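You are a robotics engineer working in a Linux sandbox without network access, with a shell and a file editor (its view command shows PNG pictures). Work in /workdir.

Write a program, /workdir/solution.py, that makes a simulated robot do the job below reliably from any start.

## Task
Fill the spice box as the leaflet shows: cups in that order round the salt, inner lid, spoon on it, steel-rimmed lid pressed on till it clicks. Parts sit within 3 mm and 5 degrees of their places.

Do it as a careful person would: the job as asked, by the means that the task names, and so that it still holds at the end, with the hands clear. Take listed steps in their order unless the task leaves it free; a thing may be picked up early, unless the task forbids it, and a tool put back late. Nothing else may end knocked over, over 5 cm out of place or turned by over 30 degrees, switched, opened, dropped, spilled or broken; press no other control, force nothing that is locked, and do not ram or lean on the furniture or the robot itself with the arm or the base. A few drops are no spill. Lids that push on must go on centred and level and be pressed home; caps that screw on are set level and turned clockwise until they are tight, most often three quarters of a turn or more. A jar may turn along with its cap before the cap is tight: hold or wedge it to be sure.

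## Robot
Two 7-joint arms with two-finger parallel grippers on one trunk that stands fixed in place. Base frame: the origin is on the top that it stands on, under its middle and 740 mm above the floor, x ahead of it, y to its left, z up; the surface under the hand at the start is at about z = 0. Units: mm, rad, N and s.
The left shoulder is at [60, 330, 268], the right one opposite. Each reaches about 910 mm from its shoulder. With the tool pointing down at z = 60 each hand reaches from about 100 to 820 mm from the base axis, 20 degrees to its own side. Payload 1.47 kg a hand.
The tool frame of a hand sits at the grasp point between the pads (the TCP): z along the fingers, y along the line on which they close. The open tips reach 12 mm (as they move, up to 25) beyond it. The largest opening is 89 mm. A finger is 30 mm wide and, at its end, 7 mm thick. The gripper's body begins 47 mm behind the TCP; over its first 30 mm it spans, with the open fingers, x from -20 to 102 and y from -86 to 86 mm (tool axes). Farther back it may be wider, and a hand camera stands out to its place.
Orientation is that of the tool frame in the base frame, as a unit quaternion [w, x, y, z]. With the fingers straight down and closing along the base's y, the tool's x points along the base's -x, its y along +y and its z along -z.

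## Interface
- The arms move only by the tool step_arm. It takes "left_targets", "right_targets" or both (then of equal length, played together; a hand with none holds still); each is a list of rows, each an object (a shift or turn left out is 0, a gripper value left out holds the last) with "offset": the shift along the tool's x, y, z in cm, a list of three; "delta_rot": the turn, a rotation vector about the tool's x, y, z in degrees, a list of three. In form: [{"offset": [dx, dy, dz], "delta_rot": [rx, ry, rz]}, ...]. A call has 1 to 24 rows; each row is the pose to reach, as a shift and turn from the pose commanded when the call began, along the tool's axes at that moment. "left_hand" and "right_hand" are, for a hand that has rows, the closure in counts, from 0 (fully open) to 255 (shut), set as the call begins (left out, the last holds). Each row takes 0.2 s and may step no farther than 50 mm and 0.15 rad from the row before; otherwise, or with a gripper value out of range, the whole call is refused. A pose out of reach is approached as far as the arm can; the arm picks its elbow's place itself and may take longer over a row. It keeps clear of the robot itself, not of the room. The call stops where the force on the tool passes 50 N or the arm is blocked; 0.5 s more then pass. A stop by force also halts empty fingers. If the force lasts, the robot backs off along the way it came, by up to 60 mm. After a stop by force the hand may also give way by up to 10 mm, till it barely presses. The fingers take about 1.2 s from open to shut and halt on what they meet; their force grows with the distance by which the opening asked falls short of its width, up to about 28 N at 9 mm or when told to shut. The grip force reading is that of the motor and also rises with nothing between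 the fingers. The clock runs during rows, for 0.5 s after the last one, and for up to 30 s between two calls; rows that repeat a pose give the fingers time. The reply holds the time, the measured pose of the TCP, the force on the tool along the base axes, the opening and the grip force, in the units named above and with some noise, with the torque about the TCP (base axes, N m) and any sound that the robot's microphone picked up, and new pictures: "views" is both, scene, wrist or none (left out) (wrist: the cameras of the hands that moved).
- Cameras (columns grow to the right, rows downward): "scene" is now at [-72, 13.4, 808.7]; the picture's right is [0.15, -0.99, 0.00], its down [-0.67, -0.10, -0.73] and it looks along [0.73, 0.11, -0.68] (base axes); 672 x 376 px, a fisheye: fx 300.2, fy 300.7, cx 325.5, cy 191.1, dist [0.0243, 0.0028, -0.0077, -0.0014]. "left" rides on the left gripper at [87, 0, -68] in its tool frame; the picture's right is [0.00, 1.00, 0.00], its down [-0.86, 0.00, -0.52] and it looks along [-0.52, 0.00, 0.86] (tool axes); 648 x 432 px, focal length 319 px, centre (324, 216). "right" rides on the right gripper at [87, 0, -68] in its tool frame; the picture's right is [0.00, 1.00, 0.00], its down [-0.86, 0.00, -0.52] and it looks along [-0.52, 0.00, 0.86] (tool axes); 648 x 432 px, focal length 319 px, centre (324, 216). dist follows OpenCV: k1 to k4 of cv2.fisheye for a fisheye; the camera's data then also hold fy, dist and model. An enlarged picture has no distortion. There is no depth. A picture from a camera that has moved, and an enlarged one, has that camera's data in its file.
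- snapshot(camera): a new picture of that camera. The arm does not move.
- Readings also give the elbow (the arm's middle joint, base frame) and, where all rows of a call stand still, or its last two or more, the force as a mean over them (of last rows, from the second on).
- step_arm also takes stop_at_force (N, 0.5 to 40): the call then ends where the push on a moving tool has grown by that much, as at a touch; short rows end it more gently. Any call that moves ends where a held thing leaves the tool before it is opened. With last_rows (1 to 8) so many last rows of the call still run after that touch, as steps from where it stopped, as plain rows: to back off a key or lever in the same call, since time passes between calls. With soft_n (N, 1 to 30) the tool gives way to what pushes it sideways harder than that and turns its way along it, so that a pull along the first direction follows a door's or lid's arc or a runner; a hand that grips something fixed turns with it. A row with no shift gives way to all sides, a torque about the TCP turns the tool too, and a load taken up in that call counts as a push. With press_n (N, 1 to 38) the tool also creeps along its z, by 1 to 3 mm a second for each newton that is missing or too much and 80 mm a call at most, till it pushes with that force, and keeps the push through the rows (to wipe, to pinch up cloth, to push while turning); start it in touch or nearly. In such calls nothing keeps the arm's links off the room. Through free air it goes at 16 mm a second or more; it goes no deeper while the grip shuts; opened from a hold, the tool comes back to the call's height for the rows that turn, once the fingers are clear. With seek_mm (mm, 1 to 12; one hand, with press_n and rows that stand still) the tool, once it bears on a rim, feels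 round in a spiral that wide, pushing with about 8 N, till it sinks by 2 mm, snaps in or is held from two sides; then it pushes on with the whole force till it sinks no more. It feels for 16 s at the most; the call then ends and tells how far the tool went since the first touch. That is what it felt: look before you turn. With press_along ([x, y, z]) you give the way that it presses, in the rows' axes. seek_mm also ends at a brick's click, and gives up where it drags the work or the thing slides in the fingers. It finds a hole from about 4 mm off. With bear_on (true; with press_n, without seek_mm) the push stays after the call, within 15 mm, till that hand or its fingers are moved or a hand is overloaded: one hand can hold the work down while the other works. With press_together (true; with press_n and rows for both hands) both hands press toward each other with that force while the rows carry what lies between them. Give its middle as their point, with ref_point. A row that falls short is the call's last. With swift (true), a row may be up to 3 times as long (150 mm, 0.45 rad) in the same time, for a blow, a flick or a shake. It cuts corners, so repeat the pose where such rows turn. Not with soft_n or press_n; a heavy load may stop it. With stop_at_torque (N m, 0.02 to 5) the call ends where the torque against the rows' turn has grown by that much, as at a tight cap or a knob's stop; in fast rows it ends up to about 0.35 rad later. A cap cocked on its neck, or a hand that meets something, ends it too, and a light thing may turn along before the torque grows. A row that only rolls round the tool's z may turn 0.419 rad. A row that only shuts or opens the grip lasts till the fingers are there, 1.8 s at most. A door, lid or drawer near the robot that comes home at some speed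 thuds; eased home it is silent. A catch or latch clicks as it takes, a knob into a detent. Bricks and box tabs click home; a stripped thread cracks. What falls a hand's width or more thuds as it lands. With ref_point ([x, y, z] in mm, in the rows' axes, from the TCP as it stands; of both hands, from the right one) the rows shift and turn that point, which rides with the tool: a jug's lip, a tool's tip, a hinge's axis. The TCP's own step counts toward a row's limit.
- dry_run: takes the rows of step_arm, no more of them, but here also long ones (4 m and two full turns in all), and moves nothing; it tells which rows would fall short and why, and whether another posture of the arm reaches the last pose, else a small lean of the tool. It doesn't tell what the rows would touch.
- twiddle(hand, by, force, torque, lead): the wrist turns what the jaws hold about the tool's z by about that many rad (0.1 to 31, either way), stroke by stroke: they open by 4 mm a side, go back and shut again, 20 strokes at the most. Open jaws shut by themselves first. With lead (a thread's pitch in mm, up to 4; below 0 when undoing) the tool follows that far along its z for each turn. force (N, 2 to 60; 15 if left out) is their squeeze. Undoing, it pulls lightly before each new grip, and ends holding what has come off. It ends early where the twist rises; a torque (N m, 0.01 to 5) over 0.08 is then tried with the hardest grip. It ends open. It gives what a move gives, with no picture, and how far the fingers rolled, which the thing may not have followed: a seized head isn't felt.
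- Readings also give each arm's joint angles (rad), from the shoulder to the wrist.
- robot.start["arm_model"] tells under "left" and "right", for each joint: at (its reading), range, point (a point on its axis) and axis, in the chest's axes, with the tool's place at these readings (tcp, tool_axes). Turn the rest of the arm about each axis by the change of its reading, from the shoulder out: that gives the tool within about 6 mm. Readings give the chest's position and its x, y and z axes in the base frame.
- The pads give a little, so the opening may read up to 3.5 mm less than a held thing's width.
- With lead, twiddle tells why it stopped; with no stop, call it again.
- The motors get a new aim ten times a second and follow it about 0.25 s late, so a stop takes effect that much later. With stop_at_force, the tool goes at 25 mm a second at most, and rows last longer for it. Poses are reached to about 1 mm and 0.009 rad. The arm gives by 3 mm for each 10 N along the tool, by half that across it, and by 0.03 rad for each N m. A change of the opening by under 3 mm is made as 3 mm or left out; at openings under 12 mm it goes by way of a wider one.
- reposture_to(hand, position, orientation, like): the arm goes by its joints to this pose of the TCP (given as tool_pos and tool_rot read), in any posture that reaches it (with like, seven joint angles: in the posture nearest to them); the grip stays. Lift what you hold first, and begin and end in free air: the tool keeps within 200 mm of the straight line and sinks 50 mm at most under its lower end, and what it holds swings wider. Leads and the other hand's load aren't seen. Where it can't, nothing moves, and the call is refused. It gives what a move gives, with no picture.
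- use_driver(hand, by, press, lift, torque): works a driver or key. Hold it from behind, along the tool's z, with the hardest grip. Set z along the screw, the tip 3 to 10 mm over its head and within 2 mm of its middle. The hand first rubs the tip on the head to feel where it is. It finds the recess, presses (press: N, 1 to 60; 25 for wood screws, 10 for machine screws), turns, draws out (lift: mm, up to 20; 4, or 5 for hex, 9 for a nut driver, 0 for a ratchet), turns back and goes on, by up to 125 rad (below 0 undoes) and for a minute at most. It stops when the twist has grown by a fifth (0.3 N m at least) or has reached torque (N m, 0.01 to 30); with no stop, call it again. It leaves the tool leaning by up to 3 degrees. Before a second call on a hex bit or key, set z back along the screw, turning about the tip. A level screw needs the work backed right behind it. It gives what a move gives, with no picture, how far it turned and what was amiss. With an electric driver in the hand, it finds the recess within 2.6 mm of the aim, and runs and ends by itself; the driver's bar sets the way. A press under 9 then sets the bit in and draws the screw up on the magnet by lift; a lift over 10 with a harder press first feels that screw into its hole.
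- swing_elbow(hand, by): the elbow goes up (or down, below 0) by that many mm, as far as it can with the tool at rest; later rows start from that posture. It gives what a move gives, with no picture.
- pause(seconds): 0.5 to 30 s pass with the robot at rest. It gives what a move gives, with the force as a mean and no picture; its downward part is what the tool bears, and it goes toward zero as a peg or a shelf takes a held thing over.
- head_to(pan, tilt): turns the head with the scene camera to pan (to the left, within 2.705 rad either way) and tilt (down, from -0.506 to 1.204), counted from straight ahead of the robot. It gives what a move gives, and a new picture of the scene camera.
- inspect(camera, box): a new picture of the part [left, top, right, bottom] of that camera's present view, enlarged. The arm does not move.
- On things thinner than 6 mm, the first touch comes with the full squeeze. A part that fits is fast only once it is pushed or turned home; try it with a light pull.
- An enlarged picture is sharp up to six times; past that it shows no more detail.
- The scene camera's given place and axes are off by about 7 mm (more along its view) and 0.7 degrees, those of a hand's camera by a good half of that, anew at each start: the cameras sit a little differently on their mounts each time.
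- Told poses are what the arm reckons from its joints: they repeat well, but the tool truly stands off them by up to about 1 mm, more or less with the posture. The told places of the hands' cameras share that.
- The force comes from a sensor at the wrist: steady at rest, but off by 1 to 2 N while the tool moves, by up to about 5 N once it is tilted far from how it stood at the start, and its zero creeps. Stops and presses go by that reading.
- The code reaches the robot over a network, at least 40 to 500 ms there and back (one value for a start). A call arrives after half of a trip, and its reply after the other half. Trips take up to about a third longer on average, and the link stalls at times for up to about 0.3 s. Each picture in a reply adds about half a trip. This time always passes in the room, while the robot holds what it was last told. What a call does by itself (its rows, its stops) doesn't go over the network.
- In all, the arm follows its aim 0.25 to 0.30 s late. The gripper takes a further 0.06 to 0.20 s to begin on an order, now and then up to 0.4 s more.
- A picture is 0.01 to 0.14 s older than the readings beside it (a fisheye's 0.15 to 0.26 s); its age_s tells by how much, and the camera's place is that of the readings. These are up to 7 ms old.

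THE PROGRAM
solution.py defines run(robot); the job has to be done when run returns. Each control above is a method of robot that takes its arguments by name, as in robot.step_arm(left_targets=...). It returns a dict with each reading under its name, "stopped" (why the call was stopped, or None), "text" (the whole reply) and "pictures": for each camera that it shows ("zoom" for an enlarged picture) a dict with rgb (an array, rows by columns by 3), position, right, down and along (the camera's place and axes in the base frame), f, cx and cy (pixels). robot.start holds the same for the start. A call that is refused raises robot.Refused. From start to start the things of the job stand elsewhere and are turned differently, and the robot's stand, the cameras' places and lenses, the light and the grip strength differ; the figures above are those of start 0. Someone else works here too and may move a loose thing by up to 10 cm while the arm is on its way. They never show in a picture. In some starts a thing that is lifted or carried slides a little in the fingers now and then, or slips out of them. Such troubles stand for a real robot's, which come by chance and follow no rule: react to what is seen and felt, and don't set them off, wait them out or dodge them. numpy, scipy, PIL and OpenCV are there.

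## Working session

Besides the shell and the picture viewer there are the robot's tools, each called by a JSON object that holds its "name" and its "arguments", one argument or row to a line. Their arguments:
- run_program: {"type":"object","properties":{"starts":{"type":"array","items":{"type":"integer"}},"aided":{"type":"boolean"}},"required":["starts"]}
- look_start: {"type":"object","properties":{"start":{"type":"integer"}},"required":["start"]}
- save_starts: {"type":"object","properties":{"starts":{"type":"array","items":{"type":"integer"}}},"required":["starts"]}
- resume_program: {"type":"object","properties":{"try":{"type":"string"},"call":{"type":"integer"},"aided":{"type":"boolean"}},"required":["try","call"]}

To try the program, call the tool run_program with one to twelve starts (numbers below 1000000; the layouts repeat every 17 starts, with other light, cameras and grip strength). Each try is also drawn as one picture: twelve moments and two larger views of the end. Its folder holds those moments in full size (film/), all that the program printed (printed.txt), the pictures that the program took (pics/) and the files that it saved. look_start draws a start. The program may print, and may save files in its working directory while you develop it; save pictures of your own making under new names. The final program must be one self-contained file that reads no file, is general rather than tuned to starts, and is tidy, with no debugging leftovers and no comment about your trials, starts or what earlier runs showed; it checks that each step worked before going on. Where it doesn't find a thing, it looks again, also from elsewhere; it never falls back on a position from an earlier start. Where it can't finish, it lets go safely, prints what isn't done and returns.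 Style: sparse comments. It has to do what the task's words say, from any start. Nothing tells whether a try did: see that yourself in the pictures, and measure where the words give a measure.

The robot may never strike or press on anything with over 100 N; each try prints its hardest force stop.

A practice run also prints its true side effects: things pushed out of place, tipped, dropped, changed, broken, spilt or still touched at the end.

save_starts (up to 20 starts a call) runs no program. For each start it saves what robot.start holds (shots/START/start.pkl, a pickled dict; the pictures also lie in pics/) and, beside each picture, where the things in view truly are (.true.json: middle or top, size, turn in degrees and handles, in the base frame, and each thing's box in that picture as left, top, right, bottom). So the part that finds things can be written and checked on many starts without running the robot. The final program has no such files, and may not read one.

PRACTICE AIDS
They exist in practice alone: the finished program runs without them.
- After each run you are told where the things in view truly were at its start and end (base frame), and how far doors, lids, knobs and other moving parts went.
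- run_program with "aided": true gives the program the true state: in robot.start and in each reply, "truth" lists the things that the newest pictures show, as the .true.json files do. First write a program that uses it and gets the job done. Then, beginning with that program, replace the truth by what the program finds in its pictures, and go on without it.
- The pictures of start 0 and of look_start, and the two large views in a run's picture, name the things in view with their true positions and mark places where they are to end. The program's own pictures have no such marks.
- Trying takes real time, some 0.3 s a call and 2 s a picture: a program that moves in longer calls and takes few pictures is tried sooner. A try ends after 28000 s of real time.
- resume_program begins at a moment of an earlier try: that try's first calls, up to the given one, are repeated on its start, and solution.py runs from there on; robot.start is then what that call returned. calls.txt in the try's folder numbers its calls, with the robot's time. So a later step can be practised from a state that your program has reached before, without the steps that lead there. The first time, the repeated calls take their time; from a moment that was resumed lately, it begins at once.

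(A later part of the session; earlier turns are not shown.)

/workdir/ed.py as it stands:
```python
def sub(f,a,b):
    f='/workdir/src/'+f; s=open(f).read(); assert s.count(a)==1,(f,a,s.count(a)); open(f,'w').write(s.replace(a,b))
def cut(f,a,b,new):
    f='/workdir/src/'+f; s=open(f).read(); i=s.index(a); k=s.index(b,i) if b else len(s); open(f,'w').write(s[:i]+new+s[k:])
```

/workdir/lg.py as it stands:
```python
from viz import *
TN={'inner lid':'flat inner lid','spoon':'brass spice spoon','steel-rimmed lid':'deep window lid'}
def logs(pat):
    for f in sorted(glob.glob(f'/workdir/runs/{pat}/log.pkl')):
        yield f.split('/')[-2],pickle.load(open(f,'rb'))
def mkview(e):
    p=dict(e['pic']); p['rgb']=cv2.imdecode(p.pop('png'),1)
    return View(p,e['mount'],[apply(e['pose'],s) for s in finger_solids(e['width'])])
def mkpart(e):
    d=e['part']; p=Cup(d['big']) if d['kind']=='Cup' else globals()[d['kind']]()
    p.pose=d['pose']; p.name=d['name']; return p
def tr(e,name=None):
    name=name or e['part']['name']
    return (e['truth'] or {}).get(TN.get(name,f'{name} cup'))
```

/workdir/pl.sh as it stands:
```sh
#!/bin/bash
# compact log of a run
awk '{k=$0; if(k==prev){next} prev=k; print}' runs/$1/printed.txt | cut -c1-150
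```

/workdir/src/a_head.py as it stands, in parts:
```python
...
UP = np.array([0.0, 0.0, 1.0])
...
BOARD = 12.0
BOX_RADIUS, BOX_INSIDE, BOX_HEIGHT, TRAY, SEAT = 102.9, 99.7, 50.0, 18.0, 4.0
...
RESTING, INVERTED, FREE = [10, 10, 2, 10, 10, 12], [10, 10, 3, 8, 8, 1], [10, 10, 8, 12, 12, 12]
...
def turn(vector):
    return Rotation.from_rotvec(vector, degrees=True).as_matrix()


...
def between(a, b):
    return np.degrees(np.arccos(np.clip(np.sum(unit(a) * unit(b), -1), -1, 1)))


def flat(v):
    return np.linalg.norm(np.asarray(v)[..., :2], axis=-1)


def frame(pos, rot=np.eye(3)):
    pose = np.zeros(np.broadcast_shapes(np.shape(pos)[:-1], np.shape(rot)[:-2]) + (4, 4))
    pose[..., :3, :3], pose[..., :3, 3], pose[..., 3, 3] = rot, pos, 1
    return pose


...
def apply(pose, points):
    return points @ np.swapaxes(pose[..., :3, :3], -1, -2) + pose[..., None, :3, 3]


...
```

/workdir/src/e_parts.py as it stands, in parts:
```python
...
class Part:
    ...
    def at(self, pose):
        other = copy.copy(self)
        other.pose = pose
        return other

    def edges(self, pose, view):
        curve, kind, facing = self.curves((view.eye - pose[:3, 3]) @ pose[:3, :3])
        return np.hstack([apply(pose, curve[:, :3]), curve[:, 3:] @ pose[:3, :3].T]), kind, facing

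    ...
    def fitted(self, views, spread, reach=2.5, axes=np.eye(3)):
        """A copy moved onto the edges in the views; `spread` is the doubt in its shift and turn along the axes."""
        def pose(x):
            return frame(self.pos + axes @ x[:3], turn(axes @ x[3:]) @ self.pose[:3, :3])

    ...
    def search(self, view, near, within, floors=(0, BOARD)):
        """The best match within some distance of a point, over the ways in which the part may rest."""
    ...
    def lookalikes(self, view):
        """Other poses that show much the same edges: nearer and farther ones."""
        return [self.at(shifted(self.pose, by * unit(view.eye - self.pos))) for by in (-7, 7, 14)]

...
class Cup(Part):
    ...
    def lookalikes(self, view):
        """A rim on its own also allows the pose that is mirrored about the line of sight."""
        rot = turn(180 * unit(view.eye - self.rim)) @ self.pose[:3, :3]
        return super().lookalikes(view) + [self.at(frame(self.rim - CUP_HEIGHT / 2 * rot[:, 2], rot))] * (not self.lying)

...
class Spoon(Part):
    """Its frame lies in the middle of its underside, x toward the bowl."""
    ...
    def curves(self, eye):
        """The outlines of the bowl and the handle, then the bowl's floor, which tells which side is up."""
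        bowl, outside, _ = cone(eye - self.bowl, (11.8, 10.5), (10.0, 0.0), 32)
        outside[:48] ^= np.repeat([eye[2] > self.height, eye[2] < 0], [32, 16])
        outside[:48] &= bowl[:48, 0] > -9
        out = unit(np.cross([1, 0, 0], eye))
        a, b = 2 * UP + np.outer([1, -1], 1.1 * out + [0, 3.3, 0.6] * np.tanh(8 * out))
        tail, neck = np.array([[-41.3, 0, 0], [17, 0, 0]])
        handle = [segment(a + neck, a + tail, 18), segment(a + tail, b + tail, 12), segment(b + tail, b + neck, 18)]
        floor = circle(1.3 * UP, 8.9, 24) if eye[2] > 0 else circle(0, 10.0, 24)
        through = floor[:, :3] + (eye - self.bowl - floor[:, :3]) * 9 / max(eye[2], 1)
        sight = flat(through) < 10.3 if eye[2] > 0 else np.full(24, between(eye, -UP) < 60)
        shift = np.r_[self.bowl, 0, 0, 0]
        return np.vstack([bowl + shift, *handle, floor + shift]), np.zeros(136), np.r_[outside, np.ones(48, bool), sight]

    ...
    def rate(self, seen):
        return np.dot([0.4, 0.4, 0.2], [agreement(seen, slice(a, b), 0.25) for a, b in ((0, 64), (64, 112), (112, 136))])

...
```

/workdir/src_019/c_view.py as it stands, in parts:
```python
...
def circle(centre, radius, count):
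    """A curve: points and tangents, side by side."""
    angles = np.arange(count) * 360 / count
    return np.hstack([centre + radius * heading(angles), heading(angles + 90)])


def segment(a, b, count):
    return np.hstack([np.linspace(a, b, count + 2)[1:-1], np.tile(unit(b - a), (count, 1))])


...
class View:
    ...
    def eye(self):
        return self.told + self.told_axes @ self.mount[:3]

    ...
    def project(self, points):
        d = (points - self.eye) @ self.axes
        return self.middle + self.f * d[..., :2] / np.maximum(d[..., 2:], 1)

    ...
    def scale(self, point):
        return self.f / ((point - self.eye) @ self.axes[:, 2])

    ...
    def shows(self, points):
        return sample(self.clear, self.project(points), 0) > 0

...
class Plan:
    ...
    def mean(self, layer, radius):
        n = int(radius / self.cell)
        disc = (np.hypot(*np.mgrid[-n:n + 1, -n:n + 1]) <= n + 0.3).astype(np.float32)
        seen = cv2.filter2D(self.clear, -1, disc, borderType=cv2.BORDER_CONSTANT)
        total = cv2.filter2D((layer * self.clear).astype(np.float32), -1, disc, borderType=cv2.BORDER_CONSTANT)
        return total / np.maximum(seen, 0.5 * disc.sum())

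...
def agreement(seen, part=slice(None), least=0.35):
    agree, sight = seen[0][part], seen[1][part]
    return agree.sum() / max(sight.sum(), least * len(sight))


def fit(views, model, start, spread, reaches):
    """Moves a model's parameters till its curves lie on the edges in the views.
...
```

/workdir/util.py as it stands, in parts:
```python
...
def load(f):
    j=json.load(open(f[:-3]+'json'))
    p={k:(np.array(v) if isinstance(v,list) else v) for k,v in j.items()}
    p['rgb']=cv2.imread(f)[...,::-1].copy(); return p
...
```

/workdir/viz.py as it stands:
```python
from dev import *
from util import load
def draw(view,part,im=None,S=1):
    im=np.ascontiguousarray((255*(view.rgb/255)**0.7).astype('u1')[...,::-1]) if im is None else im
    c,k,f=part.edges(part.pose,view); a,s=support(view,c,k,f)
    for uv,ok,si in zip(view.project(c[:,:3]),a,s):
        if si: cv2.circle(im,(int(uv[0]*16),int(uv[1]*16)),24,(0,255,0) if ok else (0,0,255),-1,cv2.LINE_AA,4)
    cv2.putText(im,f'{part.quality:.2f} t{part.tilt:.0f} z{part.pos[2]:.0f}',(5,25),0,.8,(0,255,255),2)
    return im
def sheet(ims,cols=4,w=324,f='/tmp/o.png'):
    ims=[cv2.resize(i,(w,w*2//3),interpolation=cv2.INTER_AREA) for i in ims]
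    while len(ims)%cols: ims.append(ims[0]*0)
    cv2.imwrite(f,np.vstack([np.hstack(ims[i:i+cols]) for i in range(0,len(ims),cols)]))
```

```bash
cd /workdir && cat > t39.py <<'EOF'
from lg import *
import os
if not os.path.exists('spairs.pkl'):
  B=[]
  for r,L in list(logs('016_*'))+list(logs('017_*'))+list(logs('018_*'))+list(logs('019_*'))+list(logs('020_*')):
    last=None
    for e in L:
        if e['part'] and e['part']['name']=='spoon' and e['stack'][0]=='zoom' and tr(e):
            if 'take' in e['stack']:
                if last is not None and np.allclose(tr(last)['centre'],tr(e)['centre'],atol=1.5): B.append((r,last,e,tr(e)))
            else:
                v=mkview(e); c=np.array(tr(e)['centre'])
                if np.linalg.norm(v.project(c)-v.size/2)<30*v.scale(c): last=e
  pickle.dump(B,open('spairs.pkl','wb'))
B=pickle.load(open('spairs.pkl','rb'))
def one(k):
    r,e0,e1,t=B[k]; v0,v1=mkview(e0),mkview(e1); c=np.array(t['centre']); box=e0['box']
    floors=box[2]+np.array([38,50]) if flat(c-box[:3])<BOX_RADIUS else (0,BOARD)
    f=Spoon().search(v0,c+[5,-4,0],24,floors)
    g=max((guess.fitted([v0,v1],FREE) for guess in [f]+f.lookalikes(v0)),key=lambda p:p.quality)
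    return f,g
if __name__=='__main__':
    from multiprocessing import Pool
    cv2.setNumThreads(1); ims=[]; G={}
    with Pool(2) as P: R=P.map(one,range(len(B)))
    for (r,e0,e1,t),(f,g) in zip(B,R):
        err=lambda f:f.pos+5.5*f.pose[:3,2]-t['centre']
        print(r,e0['t'],t['centre'],t['tilt'],'one',err(f).round(1),round(f.tilt),round(f.quality,2),'two',err(g).round(1),round(g.tilt),round(g.quality,2))
EOF
OMP_NUM_THREADS=1 python3 t39.py
```

```text
016_start3 383.6 [308.0, -478.0, 26.0] 0 one [ 0.2  0.9 -2.1] 1 0.92 two [ 0.  -0.3  1.3] 4 0.82
016_start4 439.2 [308.0, -528.0, 26.0] 0 one [ 1.8  0.8 -2.2] 1 0.92 two [ 1.5 -1.5  2.5] 0 0.87
016_start5 518.7 [308.0, -528.0, 26.0] 0 one [-0.2  2.9 -3.4] 0 0.86 two [0.  0.3 1.5] 5 0.93
016_start6 415.9 [308.0, -428.0, 26.0] 0 one [ 0.3  0.9 -0.1] 1 0.84 two [0.2 1.1 0.5] 5 0.92
016_start7 464.0 [308.0, -528.0, 26.0] 0 one [ 0.9  0.1 -1.1] 1 0.86 two [ 0.8 -1.8  3.8] 1 0.89
016_start8 447.7 [308.0, -428.0, 26.0] 0 one [ 1.1 -0.5  2. ] 166 0.85 two [ 1.1 -0.8  2.9] 166 0.78
017_start103 475.2 [308.0, -528.0, 26.0] 0 one [ 0.2  0.4 -1.5] 1 0.9 two [-0.3 -1.1  4.2] 2 0.82
017_start104 442.4 [308.0, -428.0, 26.0] 0 one [-0.6  0.3 -1.6] 6 0.93 two [-0.7 -0.7  1.8] 5 0.9
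017_start111 400.0 [308.0, -228.0, 26.0] 0 one [-0.3  1.5 -1.8] 1 0.9 two [-0.3  0.3  1.5] 3 0.9
017_start112 420.4 [308.0, -428.0, 26.0] 0 one [-0.3  0.6 -2.4] 1 0.92 two [-0.1 -0.4  1. ] 5 0.88
017_start113 420.7 [308.0, -528.0, 26.0] 0 one [ 0.6  0.7 -2.7] 1 0.9 two [ 0.4 -0.9  1.7] 4 0.88
017_start114 427.0 [308.0, -428.0, 26.0] 0 one [ 1.  -0.1 -1.1] 1 0.86 two [ 0.8 -2.   2.9] 1 0.87
017_start116 497.9 [308.0, -528.0, 26.0] 0 one [ 0.8  1.2 -1.4] 1 0.9 two [ 1.   0.7 -0.1] 5 0.93
017_start118 569.2 [308.0, -428.0, 26.0] 0 one [ 0.3  2.  -1.3] 1 0.92 two [0.4 1.  1.7] 5 0.9
018_start102 656.7 [308.0, -428.0, 26.0] 0 one [ 1.4 -0.4 -2.8] 1 0.87 two [ 1.5 -1.7  1.2] 5 0.88
018_start103 708.9 [308.0, -528.0, 26.0] 0 one [ 0.1  0.1 -1.2] 1 0.88 two [-0.3 -1.2  4.8] 3 0.86
018_start112 626.8 [308.0, -428.0, 26.0] 0 one [-0.1 -0.  -0.7] 1 0.9 two [-0.2 -0.9  1.9] 3 0.88
018_start114 572.9 [308.0, -428.0, 26.0] 0 one [ 1.2  0.5 -2.5] 1 0.91 two [ 1.1 -0.9  1.7] 4 0.87
018_start115 754.3 [308.0, -428.0, 26.0] 0 one [-0.5  0.1 -1.6] 1 0.92 two [-0.7 -0.6  0.6] 3 0.88
018_start116 702.5 [308.0, -528.0, 26.0] 0 one [ 0.7  1.2 -1.8] 1 0.92 two [0.9 0.4 0.7] 4 0.9
018_start117 620.7 [308.0, -328.0, 26.0] 0 one [ 0.   0.9 -3. ] 4 0.95 two [-0.3 -1.1  3. ] 2 0.73
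019_start120 477.9 [308.0, -528.0, 26.0] 0 one [ 0.6 -0.4 -1.1] 1 0.92 two [ 0.2 -1.7  4.4] 2 0.78
019_start120 494.9 [352.0, -442.0, 18.0] 0 one [ 0.1 -0.9 -0.6] 1 0.87 two [-0.2 -2.6  3.4] 1 0.9
019_start120 507.6 [351.0, -442.0, 18.0] 0 one [ 0.8 -1.5  1.9] 1 0.98 two [ 0.6 -2.4  3.3] 1 0.87
019_start121 529.3 [308.0, -428.0, 26.0] 0 one [-0.   1.3 -1.8] 1 0.89 two [-0.   0.8 -0.2] 4 0.88
019_start122 485.5 [308.0, -478.0, 26.0] 0 one [-0.   0.5 -0.8] 1 0.9 two [-0.3 -1.6  4.5] 1 0.85
019_start122 503.6 [359.0, -357.0, 18.0] 0 one [-0.7  0.  -0.1] 1 0.92 two [-0.4 -0.1  0.9] 4 0.83
019_start122 516.6 [359.0, -357.0, 18.0] 0 one [ 0.3 -0.6  1.8] 1 0.98 two [ 0.1 -1.1  3.2] 1 0.91
019_start122 530.5 [364.0, -357.0, 18.0] 0 one [-0.5  0.9 -2.4] 1 0.92 two [-0.3 -1.6  3.7] 1 0.86
019_start123 503.7 [308.0, -528.0, 26.0] 0 one [ 0.8  0.3 -1.5] 1 0.89 two [ 0.5 -2.1  3.8] 1 0.87
019_start123 778.5 [335.0, -497.0, 21.0] 82 one [-0.2 -2.7  4.5] 83 0.68 two [ 0.1 -2.   4.8] 88 0.61
020_start130 439.2 [308.0, -528.0, 26.0] 0 one [ 1.  10.6 -5.2] 171 0.69 two [ 0.9 10.4 -5.1] 171 0.35
020_start130 458.7 [304.0, -529.0, 26.0] 0 one [ 0.4  0.6 -1.7] 1 0.84 two [ 0.4 -0.8  1. ] 3 0.91
020_start130 483.6 [294.0, -512.0, 18.0] 0 one [ 0.9 -1.4  3.1] 1 0.89 two [ 0.7 -1.1  1. ] 2 0.81
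020_start130 496.3 [294.0, -512.0, 18.0] 0 one [ 1.1 -1.3  3.3] 1 0.9 two [ 0.1 -0.2 -1.6] 4 0.91
020_start130 511.1 [294.0, -512.0, 18.0] 0 one [-0.7 -0.1 -2.8] 0 0.84 two [ 0.9 -1.2  1.9] 1 0.88
020_start131 719.4 [308.0, -428.0, 26.0] 0 one [ 1.   0.5 -1.3] 1 0.87 two [ 1.1 -0.4  1.1] 3 0.88
020_start131 816.9 [354.0, -363.0, 21.0] 86 one [ 6.4  2.3 -8.6] 88 0.49 two [  6.4   3.4 -10.3] 87 0.44
020_start131 838.9 [354.0, -363.0, 21.0] 86 one [-1.9 -1.5  5.5] 85 0.55 two [-1.4 -0.7 -0.8] 84 0.53
020_start131 860.8 [354.0, -363.0, 21.0] 86 one [ 3.6  3.  -2.9] 0 0.59 two [ 2.5 -0.1  5.2] 10 0.45
020_start131 883.4 [354.0, -363.0, 21.0] 85 one [ 0.5 -1.4 -0.9] 82 0.66 two [-1.9 -3.4  7.1] 85 0.59
020_start132 417.2 [308.0, -428.0, 26.0] 0 one [-0.1 -0.3 -0.1] 1 0.86 two [ 0.1  0.1 -0.5] 4 0.89
020_start132 454.2 [301.0, -411.0, 18.0] 179 one [-6.5 11.5  5.4] 1 0.5 two [-1.3  1.6 10. ] 3 0.44
020_start132 487.9 [290.0, -349.0, 15.0] 173 one [-0.2 -4.6  3.4] 174 0.8 two [ 0.  -0.7  1. ] 175 0.61
020_start132 528.9 [289.0, -239.0, 18.0] 0 one [-1.6  0.5 -2.2] 1 0.89 two [-1.2  2.1  1.4] 2 0.84
020_start132 542.3 [289.0, -239.0, 18.0] 0 one [-1.2  2.4  2.7] 1 0.9 two [-1.2  2.4  3. ] 1 0.91
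020_start132 557.2 [289.0, -239.0, 18.0] 0 one [-1.4  2.1  1.9] 1 0.88 two [-1.6  2.4  3.9] 3 0.9
020_start132 573.7 [288.0, -239.0, 18.0] 0 one [-1.7  0.5 -2.9] 1 0.82 two [-1.3  2.5  2.6] 1 0.87
020_start133 444.9 [308.0, -528.0, 26.0] 0 one [-0.3 -0.4 -1. ] 1 0.87 two [ 0.1 -0.7  0.1] 6 0.81
020_start133 470.8 [364.0, -365.0, 18.0] 0 one [-0.7 -2.9  3. ] 1 0.87 two [-0.4 -1.3 -0.1] 4 0.81
020_start133 484.9 [363.0, -365.0, 18.0] 0 one [-0.  -2.2  1.4] 0 0.9 two [ 0.2 -2.8  2.4] 1 0.88
020_start133 498.8 [362.0, -365.0, 18.0] 0 one [-0.2 -2.5  2. ] 1 0.91 two [-0.1 -2.5  2.3] 1 0.89
020_start133 512.9 [362.0, -365.0, 18.0] 0 one [-0.2 -0.7 -2.5] 1 0.9 two [-0.1 -1.6  0.3] 4 0.93
020_start134 747.8 [308.0, -328.0, 26.0] 0 one [ 0.7  0.1 -2. ] 1 0.86 two [ 0.4 -1.6  2.4] 5 0.85
020_start134 805.9 [309.0, -328.0, 26.0] 0 one [-0.3  1.  -1.4] 1 0.89 two [-0.1  1.5 -3. ] 5 0.92
020_start136 528.6 [308.0, -428.0, 26.0] 0 one [ 0.9  0.1 -2. ] 6 0.94 two [ 1.1 -0.  -0.9] 6 0.85
020_start136 572.7 [360.0, -285.0, 18.0] 0 one [ 0.4 -1.5  1.9] 1 0.86 two [ 0.8 -1.3  5. ] 5 0.75
020_start136 588.0 [360.0, -285.0, 18.0] 0 one [ 0.4 -1.5  3.3] 1 0.92 two [ 0.6 -1.1  0.7] 3 0.61
020_start137 429.5 [308.0, -528.0, 26.0] 0 one [ 1.5  0.5 -2.7] 1 0.91 two [ 1.3 -0.8  0.5] 3 0.89
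020_start137 450.9 [355.0, -434.0, 18.0] 0 one [ 0.5 -2.   1.9] 0 0.94 two [ 0.9 -1.  -0.5] 4 0.9
020_start138 597.8 [308.0, -428.0, 26.0] 0 one [-0.6  2.2 -2.6] 0 0.86 two [-0.4 -0.6  2.7] 2 0.93
020_start138 611.3 [308.0, -428.0, 26.0] 0 one [-1.2  1.6 -2.3] 1 0.85 two [-0.8 -0.9  3.8] 1 0.89
020_start138 625.6 [307.0, -428.0, 26.0] 0 one [-0.6  1.5 -1.5] 1 0.84 two [-0.2  1.  -0.4] 4 0.87
020_start139 649.2 [308.0, -478.0, 26.0] 0 one [ 0.1 -0.1 -2.7] 4 0.97 two [-0.1 -2.1  2.5] 1 0.84
020_start139 673.4 [308.0, -479.0, 26.0] 0 one [ 0.2 -1.1 -1.6] 1 0.84 two [ 0.3 -3.   3.6] 2 0.88
020_start139 693.8 [308.0, -479.0, 26.0] 0 one [-0.4 -0.6 -1.9] 0 0.85 two [-0.4 -2.4  2.3] 2 0.92
020_start139 714.0 [308.0, -480.0, 26.0] 0 one [-0.2  1.5 -3.7] 0 0.88 two [-0.1 -1.8  3.2] 1 0.84
020_start139 735.2 [307.0, -481.0, 26.0] 0 one [-0.5 -0.6 -2.1] 0 0.89 two [-0.2 -2.   1.3] 2 0.88
020_start139 776.2 [361.0, -358.0, 18.0] 0 one [ 0.1 -1.4  1.8] 1 0.94 two [ 0.1 -2.1  3.5] 2 0.86
020_start139 795.9 [360.0, -358.0, 18.0] 0 one [ 0.7 -2.5  2.7] 1 0.93 two [ 0.5 -2.3  2.5] 1 0.95
```

```bash
cd /workdir && for r in 020_start130 020_start132 020_start133 020_start136 020_start137 020_start138 020_start139; do echo == $r; ./pl.sh $r | sed -n '/DONE inner lid/,$p' | grep -E 'near|grip|INJECT|Trying|STOP|DONE|down|heard' | cut -c1-140; done
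```

```text
== 020_start130
DONE inner lid 433.8 [0. 0. 0.]
   near [ 308.7 -526.8   29.2] 174.4 0.49
   grip 0.0 [-0.1 -0.9 -0.3]
Trying again: the fingers missed the spoon
   near [ 304.1 -529.8   21.5] 3.5 0.93
   grip 9.2 [-0.   0.8  0.6]
INJECT spoon 1 470.7
Trying again: injected slip
   near [ 293.9 -512.6   12. ] 3.7 0.82
   grip 29.2 [ -0.1   0.3 -10.9]
Trying again: the fingers met something
   near [ 293.8 -512.3   10.9] 3.7 0.91
   grip 29.6 [ -0.4  -0.6 -10.3]
Trying again: the fingers met something
   near [ 295.  -513.    14.3] 1.9 0.89
   grip 9.2 [ 0.5 -0.2  0.2]
   down 0.0 2.2 False [-0.2 -0.1] [-0.2, -0.4, -0.2]
DONE spoon 533.4 [0. 0. 0.]
   near [ 489.4 -469.5   11.8] 0.1 0.81
   grip 27.6 [ 0.2 -0.3  0. ]
INJECT steel-rimmed lid 5 552.3
Trying again: injected slip
   near [ 458.8 -305.1   37.5] 13.9 0.79
   grip 27.6 [ 0.  -0.5  0.4]
   down 2.2 0.0 True [-0.3 -0. ] [0.4, -0.8, -1.8]
    heard: snap
DONE steel-rimmed lid 587.5 [0. 0. 0.]
== 020_start132
DONE inner lid 406.8 [0. 0. 0.]
   near [ 307.7 -427.9   20. ] 4.5 0.85
   grip 9.2 [-0.3  0.1  0.4]
INJECT spoon 1 429.2
Trying again: injected slip
   near [ 299.7 -409.5   24.1] 176.7 0.51
   grip 9.2 [ 0.4 -0.3 -4.4]
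   near [ 289.9 -349.2   21.4] 175.1 0.61
   grip 9.2 [-0.1  0.2  0.4]
   near [ 288.  -236.9   13.9] 1.6 0.81
   grip 0.0 [-0.   0.5 -1.6]
Trying again: the fingers missed the spoon
   near [ 287.9 -236.5   15.5] 1.4 0.91
   grip 0.0 [-0.   0.4  0.5]
Trying again: the fingers missed the spoon
   near [ 287.5 -236.4   16.4] 2.5 0.9
   grip 0.0 [-0.4 -0.3  0.2]
Trying again: the fingers missed the spoon
   near [ 286.8 -236.3   15.3] 1.4 0.85
   grip 0.0 [-0.5 -0.1 -0.5]
Trying again: the fingers missed the spoon
== 020_start133
DONE inner lid 435.9 [0. 0. 0.]
   near [ 307.6 -528.8   20.8] 5.5 0.81
   grip 9.2 [-0.3  0.1 -0.5]
INJECT spoon 5 458.4
Trying again: injected slip
   near [ 363.1 -366.4   12.6] 5.2 0.77
   grip 0.0 [ 0.5 -1.  -4.4]
Trying again: the fingers missed the spoon
   near [ 363.2 -367.8   14.9] 0.6 0.88
   grip 0.0 [ 0.1 -0.3 -1.2]
Trying again: the fingers missed the spoon
   near [ 361.9 -367.6   14.8] 1.0 0.89
   grip 0.0 [ 0.1 -0.6 -1.3]
Trying again: the fingers missed the spoon
   near [ 361.6 -366.6   12.8] 4.0 0.93
   grip 9.2 [-0.7  0.5 -1.7]
   down 0.2 1.4 False [ 0.4 -0. ] [-0.2, 0.5, -0.2]
DONE spoon 533.2 [0. 0. 0.]
   near [ 501.5 -440.5   11.3] 0.1 0.9
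   grip 27.5 [-0.1  0.2 -0.5]
INJECT steel-rimmed lid 2 547.7
Trying again: injected slip
   near [ 499.8 -401.1   11.5] 0.2 0.86
   grip 27.5 [ 0.2  0.1 -0.1]
   down 1.9 0.0 True [-0.   0.3] [-0.1, 0.0, -1.7]
    heard: snap
DONE steel-rimmed lid 580.4 [0. 0. 0.]
== 020_start136
DONE inner lid 517.0 [0. 0. 0.]
   near [ 308.6 -427.8   19.4] 5.4 0.85
   grip 9.2 [0.7 0.2 0.3]
INJECT spoon 5 543.5
Trying again: injected slip
Trying again: no way to take the spoon
   near [ 360.7 -285.8   17.6] 5.3 0.75
   grip 0.0 [-0.2  0.3 -0.2]
Trying again: the fingers missed the spoon
   near [ 360.9 -286.    13.2] 2.8 0.61
   grip 9.2 [0.4 0.2 0.4]
   down -0.1 2.5 False [0.1 0.4] [-0.5, 0.8, 0.0]
DONE spoon 609.0 [0. 0. 0.]
   near [ 485.1 -332.3   11.3] 0.3 0.91
   grip 27.6 [-0.   0.2  0.3]
INJECT steel-rimmed lid 2 623.8
Trying again: injected slip
   near [ 481.  -263.6   11.1] 0.2 0.68
   grip 28.1 [ 0.   0.3 -0.2]
   down 2.0 0.0 True [0.2 0.5] [-0.4, 0.9, -1.0]
    heard: snap
DONE steel-rimmed lid 652.1 [0. 0. 0.]
== 020_start137
DONE inner lid 420.1 [0. 0. 0.]
   near [ 309.  -528.9   21.3] 2.9 0.89
   grip 9.1 [-0.1  0.2  0.1]
INJECT spoon 3 441.7
Trying again: injected slip
   near [ 355.5 -434.8   12. ] 4.4 0.89
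   grip 29.6 [ -0.1  -0.3 -15.7]
Trying again: the fingers met something
Trying again: no way to take the spoon
Trying again: no way to take the spoon
Trying again: no way to take the spoon
Trying again: no way to take the spoon
Trying again: no way to take the spoon
== 020_start138
DONE inner lid 589.1 [0. 0. 0.]
   near [ 307.5 -429.    23.5] 0.9 0.87
   grip 0.0 [ 0.2 -0.2 -1.3]
Trying again: the fingers missed the spoon
   near [ 307.2 -429.    24.2] 1.3 0.88
   grip 0.0 [ 0.3 -0.   0.1]
Trying again: the fingers missed the spoon
   near [ 306.2 -427.    18.7] 5.7 0.89
   grip 9.2 [ 0.9 -0.9 -1.9]
INJECT spoon 1 636.8
Trying again: injected slip
Trying again: no way to take the spoon
Trying again: no way to take the spoon
Trying again: no way to take the spoon
Trying again: no way to take the spoon
== 020_start139
DONE inner lid 635.3 [0. 0. 0.]
   near [ 308.  -480.2   23. ] 1.2 0.84
   grip 0.0 [ 0.9 -0.5 -1.7]
Trying again: the fingers missed the spoon
   near [ 308.3 -482.1   24. ] 1.5 0.9
   grip 0.0 [ 0.4 -0.  -0.3]
Trying again: the fingers missed the spoon
   near [ 307.8 -481.4   22.6] 1.5 0.91
   grip 0.0 [-0.2 -0.1 -1.3]
Trying again: the fingers missed the spoon
   near [ 307.9 -481.9   23.8] 1.0 0.84
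   grip 0.0 [ 0.5 -0.6 -0.9]
Trying again: the fingers missed the spoon
   near [ 306.7 -483.1   21.8] 1.7 0.88
   grip 9.2 [ 0.1  0.4 -0. ]
INJECT spoon 4 753.5
Trying again: injected slip
   near [ 361.2 -360.2   16. ] 1.7 0.86
   grip 0.0 [-0.1  0.3 -1.1]
Trying again: the fingers missed the spoon
   near [ 360.6 -360.4   15. ] 1.2 0.95
   grip 0.0 [ 0.3 -0.2 -1.1]
Trying again: the fingers missed the spoon
```

```bash
cd /workdir && ls runs/020_start138 && head -c 1500 runs/020_start138/calls.txt; grep -n -i "stop" runs/020_start138/calls.txt | head -20
```

```text
calls.txt
film
film.png
log.pkl
pics
printed.txt
solution.py
1 1.0 s step_arm
2 2.1 s step_arm
3 5.9 s reposture_to
4 8.3 s reposture_to
5 8.4 s snapshot
6 8.7 s inspect
7 9.1 s inspect
8 9.3 s inspect
9 9.7 s inspect
10 11.5 s inspect
11 20.4 s reposture_to
12 20.5 s snapshot
13 20.9 s inspect
14 24.3 s inspect
15 32.5 s reposture_to
16 35.3 s reposture_to
17 35.5 s snapshot
18 35.8 s inspect
19 38.9 s inspect
20 40.7 s inspect
21 42.5 s inspect
22 45.7 s inspect
23 54.8 s reposture_to
24 54.9 s snapshot
25 55.2 s inspect
26 55.5 s inspect
27 60.3 s reposture_to
28 60.4 s snapshot
29 63.7 s reposture_to
30 63.8 s snapshot
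31 64.7 s step_arm
32 68.0 s reposture_to
33 68.0 s snapshot
34 70.1 s reposture_to
35 70.2 s snapshot
36 74.3 s reposture_to
37 77.6 s reposture_to
38 77.7 s snapshot
39 81.0 s reposture_to
40 81.1 s snapshot
41 82.0 s step_arm
42 85.3 s reposture_to
43 85.4 s snapshot
44 87.4 s reposture_to
45 87.5 s snapshot
46 119.8 s reposture_to
47 119.8 s dry_run
48 119.9 s snapshot
49 120.1 s inspect
50 121.3 s step_arm
51 121.3 s snapshot
52 121.5 s inspect
53 123.0 s step_arm
54 125.1 s step_arm
55 127.2 s step_arm
56 128.2 s step_arm
57 133.2 s step_arm
58 133.3 s snapshot
59 134.9 s step_arm
60 135.7 s step_arm
61 138.4 s step_arm
62 139.6 s step_arm
63 140.4 s step_arm
64 141.5 s step_arm
65 141.6 s snapshot
66 141.7 s inspect
67 147.8 s reposture_to
68 148.9 s reposture_to
69 149.0 s dry_run
70 149.1 s snapshot
71 149.2 s inspect
72 150.7 s step_arm
73 150.7 s snapshot
74 150.9 s inspect
75 152.4 s step_arm
76 154.4 s s
```

```bash
cd /workdir && cat > t40.py <<'EOF'
from t39 import *
ims=[]
for k in [1,4,6,21,25,-7]:
    r,e0,e1,t=B[k]; c=np.array(t['centre']); z={26:20,18:12}.get(c[2],53.0)
    vs=[mkview(e0),mkview(e1)]
    f=Spoon().at(frame(np.r_[c[:2],z],turn(t['yaw']*UP))).fitted(vs,[2,2,.01,.01,.01,2])
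    for v in vs:
        p=f.pos+29*f.pose[:3,0]+5*UP; s=v.scale(p)*17; uv=v.project(p)
        im=(255*(v.rgb/255)**0.7).astype('u1')[...,::-1]
        K=480/(3*s)
        M=np.array([[K,0,240-K*uv[0]],[0,K,160-K*uv[1]]]); im=cv2.warpAffine(im,M,(480,320),flags=cv2.INTER_CUBIC)
        cv,kk,fa=f.edges(f.pose,v)
        for q in v.project(cv[fa,:3]):
            q=M@np.r_[q,1]; cv2.circle(im,(int(q[0]*16),int(q[1]*16)),24,(0,0,255),-1,cv2.LINE_AA,4)
        ims.append(im)
sheet(ims,4,480)
EOF
python3 t40.py
```

```text
(no output)
```

View /tmp/o.png

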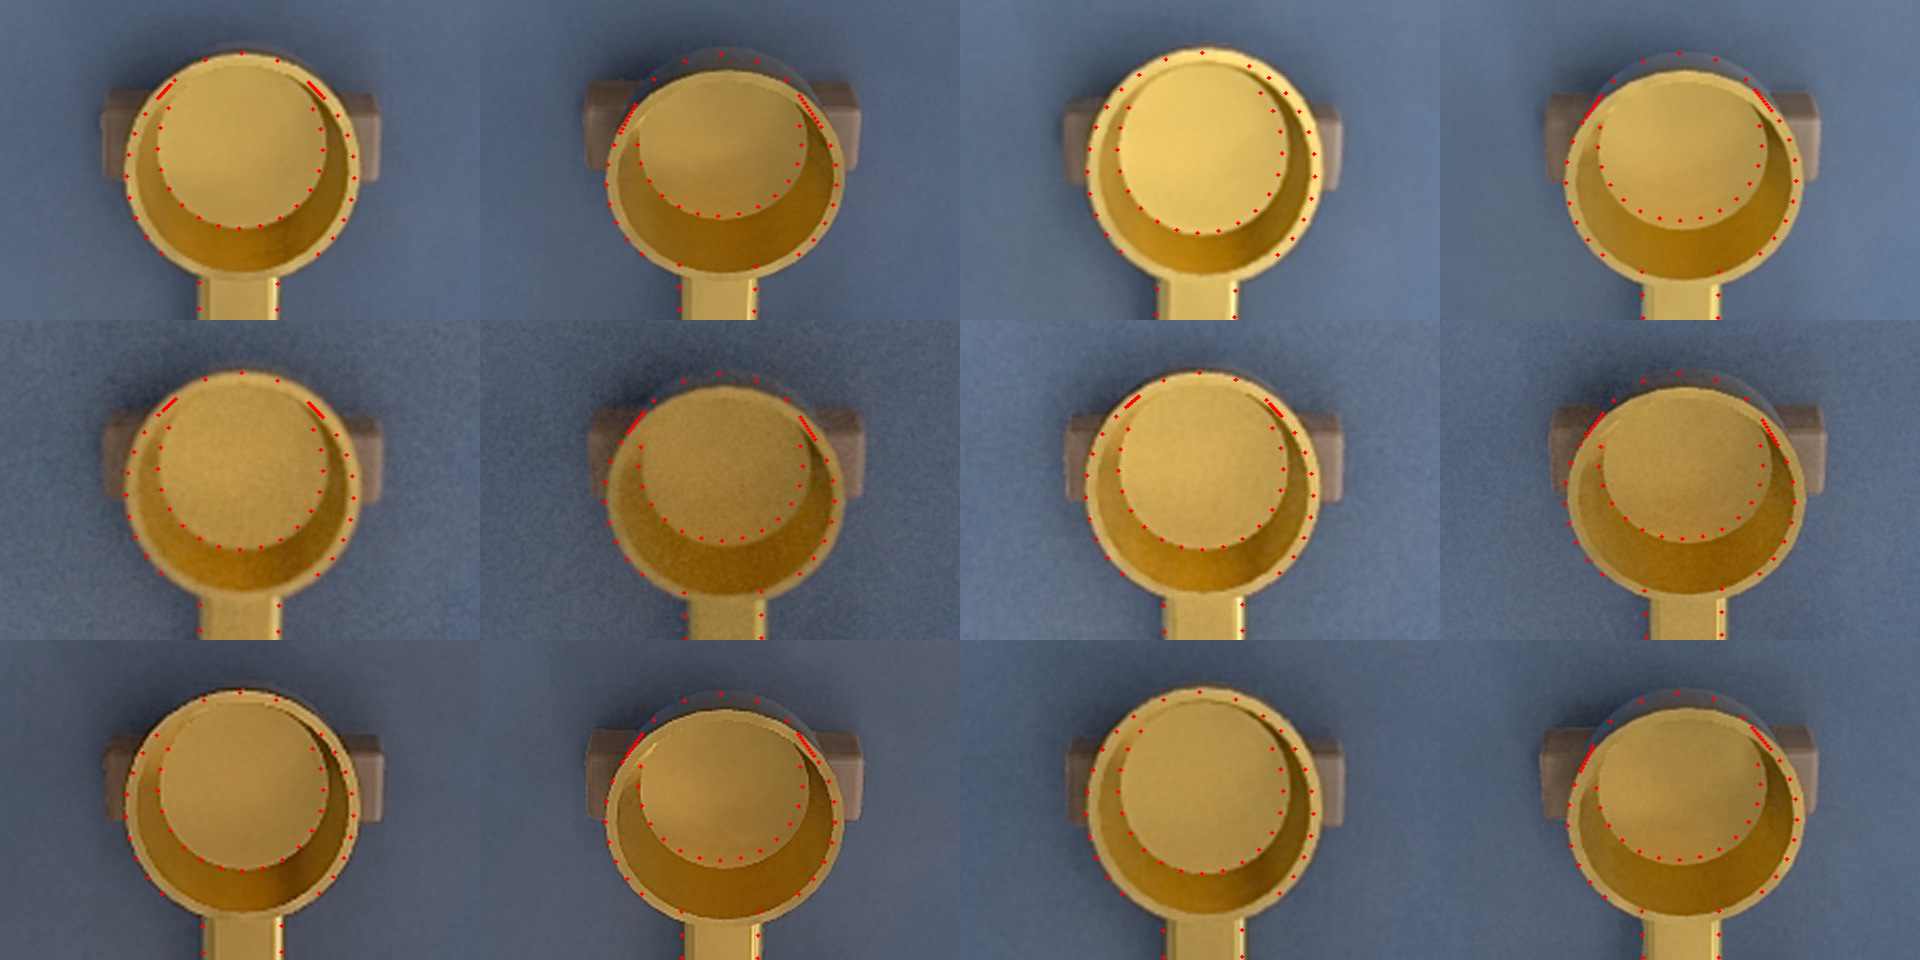

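```bash
cd /workdir && cp -r src src_020 && python3 - <<'EOF'
from ed import *
sub('e_parts.py',"""        outside[:48] ^= np.repeat([eye[2] > self.height, eye[2] < 0], [32, 16])
""","""        outside[:48] ^= np.repeat([eye[2] > self.height, eye[2] < 0], [32, 16])
        if between(eye, UP) < 55:
            outside = np.arange(64) < 32
""")
sub('e_parts.py',"""        return np.dot([0.4, 0.4, 0.2], [agreement(seen, slice(a, b), 0.25) for a, b in ((0, 64), (64, 112), (112, 136))])""",
"""        return np.dot([0.4, 0.4, 0.2], [agreement(seen, slice(a, b), 0.25) for a, b in ((0, 64), (64, 112), (112, 136))])""")
EOF
cat >> t39.py <<'EOF'
    E=np.array([[*(p.pos+5.5*p.pose[:3,2]-t['centre']),p.tilt,p.quality] for (r,e0,e1,t),fg in zip(B,R) if t['tilt']<10 for p in fg]).reshape(-1,2,5)
    print('median',np.median(E,0),'sd',np.std(E,0),'min',E.min(0),'max',E.max(0),sep='\n')
EOF
OMP_NUM_THREADS=1 python3 t39.py | cut -c1-150 | tail -55
```

```text
019_start122 516.6 [359.0, -357.0, 18.0] 0 one [ 0.3 -1.4  3.2] 1 0.9 two [ 0.1 -1.5  3.3] 1 0.88
019_start122 530.5 [364.0, -357.0, 18.0] 0 one [-0.4 -0.4  0.5] 0 0.87 two [-0.3 -1.6  3.7] 1 0.87
019_start123 503.7 [308.0, -528.0, 26.0] 0 one [ 0.7 -0.5 -0.2] 1 0.84 two [ 0.5 -2.1  3.6] 1 0.9
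019_start123 778.5 [335.0, -497.0, 21.0] 82 one [-0.2 -2.7  4.5] 83 0.68 two [ 0.1 -2.   4.8] 88 0.61
020_start130 439.2 [308.0, -528.0, 26.0] 0 one [ 1.  10.6 -5.2] 171 0.69 two [ 0.9 10.4 -5.1] 171 0.35
020_start130 458.7 [304.0, -529.0, 26.0] 0 one [ 0.5 -0.7 -0.2] 1 0.85 two [ 0.3 -1.5  1.5] 0 0.9
020_start130 483.6 [294.0, -512.0, 18.0] 0 one [ 1.  -1.4  3.2] 1 0.88 two [ 0.2 -0.6 -0.8] 2 0.82
020_start130 496.3 [294.0, -512.0, 18.0] 0 one [ 1.1 -1.3  3.3] 1 0.9 two [ 0.1 -0.2 -1.7] 4 0.9
020_start130 511.1 [294.0, -512.0, 18.0] 0 one [-0.7 -0.1 -2.8] 0 0.84 two [ 0.9 -1.2  1.9] 1 0.88
020_start131 719.4 [308.0, -428.0, 26.0] 0 one [ 1.2  1.  -2.9] 5 0.94 two [ 0.9 -1.4  2.3] 0 0.91
020_start131 816.9 [354.0, -363.0, 21.0] 86 one [ 6.4  2.3 -8.6] 88 0.49 two [  6.4   3.4 -10.3] 87 0.44
020_start131 838.9 [354.0, -363.0, 21.0] 86 one [  4.6  10.  -12.5] 0 0.5 two [1.9 0.2 5. ] 6 0.45
020_start131 860.8 [354.0, -363.0, 21.0] 86 one [-2.  -1.4  0.9] 85 0.54 two [-1.2 -0.7 -1.7] 85 0.54
020_start131 883.4 [354.0, -363.0, 21.0] 85 one [ 0.5 -1.4 -0.9] 82 0.66 two [-1.9 -3.4  7.1] 85 0.59
020_start132 417.2 [308.0, -428.0, 26.0] 0 one [-0.1 -2.4  4.4] 1 0.93 two [ 0.2  0.  -1.1] 6 0.79
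020_start132 454.2 [301.0, -411.0, 18.0] 179 one [-6.5 11.5  5.4] 1 0.5 two [-1.3  1.6 10. ] 3 0.44
020_start132 487.9 [290.0, -349.0, 15.0] 173 one [-0.2 -4.6  3.4] 174 0.8 two [ 0.  -0.7  1. ] 175 0.61
020_start132 528.9 [289.0, -239.0, 18.0] 0 one [-0.6  3.7  5.8] 2 0.9 two [-1.2  2.3  1.6] 1 0.81
020_start132 542.3 [289.0, -239.0, 18.0] 0 one [-1.1  2.6  3.2] 1 0.9 two [-1.2  2.6  3.2] 1 0.9
020_start132 557.2 [289.0, -239.0, 18.0] 0 one [-1.4  2.1  1.9] 1 0.88 two [-1.6  2.5  3.7] 2 0.89
020_start132 573.7 [288.0, -239.0, 18.0] 0 one [-1.2  2.9  3.5] 1 0.89 two [-1.2  2.7  2.8] 1 0.89
020_start133 444.9 [308.0, -528.0, 26.0] 0 one [-0.5  0.5 -2.3] 1 0.84 two [-0.2 -1.6  1.1] 0 0.84
020_start133 470.8 [364.0, -365.0, 18.0] 0 one [-0.7 -2.9  3.1] 1 0.91 two [-0.7 -2.3  1.1] 1 0.83
020_start133 484.9 [363.0, -365.0, 18.0] 0 one [ 0.3 -2.9  2.9] 1 0.92 two [ 0.2 -2.8  2.3] 1 0.92
020_start133 498.8 [362.0, -365.0, 18.0] 0 one [-0.2 -2.5  2. ] 1 0.91 two [-0.1 -2.5  2.2] 1 0.89
020_start133 512.9 [362.0, -365.0, 18.0] 0 one [-0.1 -3.   3.1] 1 0.91 two [-0.1 -2.4  1. ] 0 0.85
020_start134 747.8 [308.0, -328.0, 26.0] 0 one [ 0.4 -2.2  2.6] 0 0.83 two [ 0.2 -2.2  2.5] 0 0.82
020_start134 805.9 [309.0, -328.0, 26.0] 0 one [-0.4  1.1 -0.7] 0 0.89 two [-0.1  1.2 -2.7] 5 0.9
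020_start136 528.6 [308.0, -428.0, 26.0] 0 one [ 0.7 -2.8  5.8] 2 0.92 two [ 1.   0.2 -2.1] 4 0.77
020_start136 572.7 [360.0, -285.0, 18.0] 0 one [ 0.4 -1.5  1.9] 1 0.86 two [ 0.9 -1.3  5.2] 6 0.75
020_start136 588.0 [360.0, -285.0, 18.0] 0 one [ 0.4 -1.5  3.3] 1 0.92 two [ 0.6 -1.1  0.7] 3 0.61
020_start137 429.5 [308.0, -528.0, 26.0] 0 one [ 1.5  0.9 -3.9] 5 0.92 two [ 1.1 -1.5  1.2] 2 0.86
020_start137 450.9 [355.0, -434.0, 18.0] 0 one [ 0.8  0.  -2.2] 1 0.88 two [ 0.4 -2.4  2. ] 1 0.91
020_start138 597.8 [308.0, -428.0, 26.0] 0 one [-0.5 -1.7  5.4] 2 0.93 two [-0.5 -1.   3. ] 1 0.91
020_start138 611.3 [308.0, -428.0, 26.0] 0 one [-1.6  1.3 -1.8] 1 0.86 two [-0.8 -1.1  4. ] 1 0.92
020_start138 625.6 [307.0, -428.0, 26.0] 0 one [-0.6  1.5 -1.5] 1 0.84 two [-0.2  1.  -0.3] 4 0.87
020_start139 649.2 [308.0, -478.0, 26.0] 0 one [ 0.  -0.5 -1.5] 1 0.88 two [-0.1 -2.1  2.3] 1 0.85
020_start139 673.4 [308.0, -479.0, 26.0] 0 one [-0.1  0.6 -4.1] 0 0.87 two [ 0.3 -3.1  3.8] 2 0.92
020_start139 693.8 [308.0, -479.0, 26.0] 0 one [-0.4 -0.6 -1.9] 0 0.85 two [-0.4 -2.4  2.3] 2 0.92
020_start139 714.0 [308.0, -480.0, 26.0] 0 one [-0.2  1.3 -3.5] 0 0.86 two [-0.1 -2.   3.3] 1 0.86
020_start139 735.2 [307.0, -481.0, 26.0] 0 one [-0.5 -0.8 -1.5] 0 0.88 two [-0.3 -2.9  3. ] 2 0.92
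020_start139 776.2 [361.0, -358.0, 18.0] 0 one [ 0.1 -2.2  3.2] 1 0.93 two [ 0.2 -2.3  3.8] 2 0.89
020_start139 795.9 [360.0, -358.0, 18.0] 0 one [ 0.7 -2.7  3.1] 1 0.92 two [ 0.6 -2.5  2.6] 1 0.92
median
[[ 0.03 -0.65  1.92  0.89  0.88]
 [ 0.06 -1.53  2.32  1.13  0.87]]
sd
[[ 0.71  2.29  3.17 41.63  0.04]
 [ 0.65  2.    1.88 40.94  0.09]]
min
[[-1.56 -4.   -5.21  0.06  0.69]
 [-1.61 -3.14 -5.14  0.1   0.35]]
max
[[  1.61  10.59   6.55 172.44   0.95]
 [  1.49  10.42   5.65 170.77   0.93]]
```

```bash
cd /workdir && cat > t41.py <<'EOF'
from t39 import *
R=[]
for r,e0,e1,t in B:
    if t['tilt']>10: continue
    c=np.array(t['centre']); z={26:20,18:12}.get(c[2],53.0)
    vs=[mkview(e0),mkview(e1)]
    f=Spoon().at(frame(np.r_[c[:2],z],turn(t['yaw']*UP))).fitted(vs,[2,2,.01,.01,.01,2])
    P=f.pose
    def W(cv): return np.hstack([apply(P,cv[:,:3]),cv[:,3:]@P[:3,:3].T])
    def ring(x,view,sel=None):
        cv=circle(x[:3],x[3],64); return W(cv),np.full(64,-1.0),cv[:,0]>20
    a=fit(vs,ring,[29,0,10.8,11.9],[3,3,5,1],[1.5,1,.7,.7])
    def floor(x,view):
        cv=circle(x[:3],x[3],64); return W(cv),np.full(64,0.0),cv[:,0]<31
    b=fit(vs,floor,[29,0,1.3,8.9],[3,3,5,1],[1.5,1,.7,.7])
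    def tail(x,view):
        cv=segment(np.array([x[0],-3,x[1]]),np.array([x[0],3,x[1]]),24); return W(cv),np.zeros(24),np.ones(24,bool)
    d=fit(vs,tail,[-41,2],[3,5],[1.5,1,.7,.7])
    ss=[vs[1].shows(apply(P,np.array([[-41.,0,2]])))[0]]
    R.append(np.r_[a,b,d,ss])
R=np.array(R); print(np.median(R,0)); print(np.percentile(R,25,0)); print(np.percentile(R,75,0)); print(R[:,-1].mean())
EOF
OMP_NUM_THREADS=1 python3 t41.py; cat > t42.py <<'EOF'
from t39 import *
ims=[]
for k in [1,4,6,21]:
    r,e0,e1,t=B[k]; c=np.array(t['centre']); z={26:20,18:12}.get(c[2],53.0)
    vs=[mkview(e0),mkview(e1)]
    f=Spoon().at(frame(np.r_[c[:2],z],turn(t['yaw']*UP))).fitted(vs,FREE)
    for v in vs: ims.append(draw(v,f))
sheet(ims,4,480)
EOF
python3 t42.py
```

```text
[ 29.81  -0.33  11.66  12.13  29.64  -0.35   3.57   9.02 -39.87   4.37   1.  ]
[ 29.37  -0.42  10.43  12.02  29.21  -0.44   2.22   8.96 -40.47   3.61   1.  ]
[ 30.    -0.2   12.68  12.2   29.92  -0.21   4.4    9.07 -39.45   5.1    1.  ]
1.0
```

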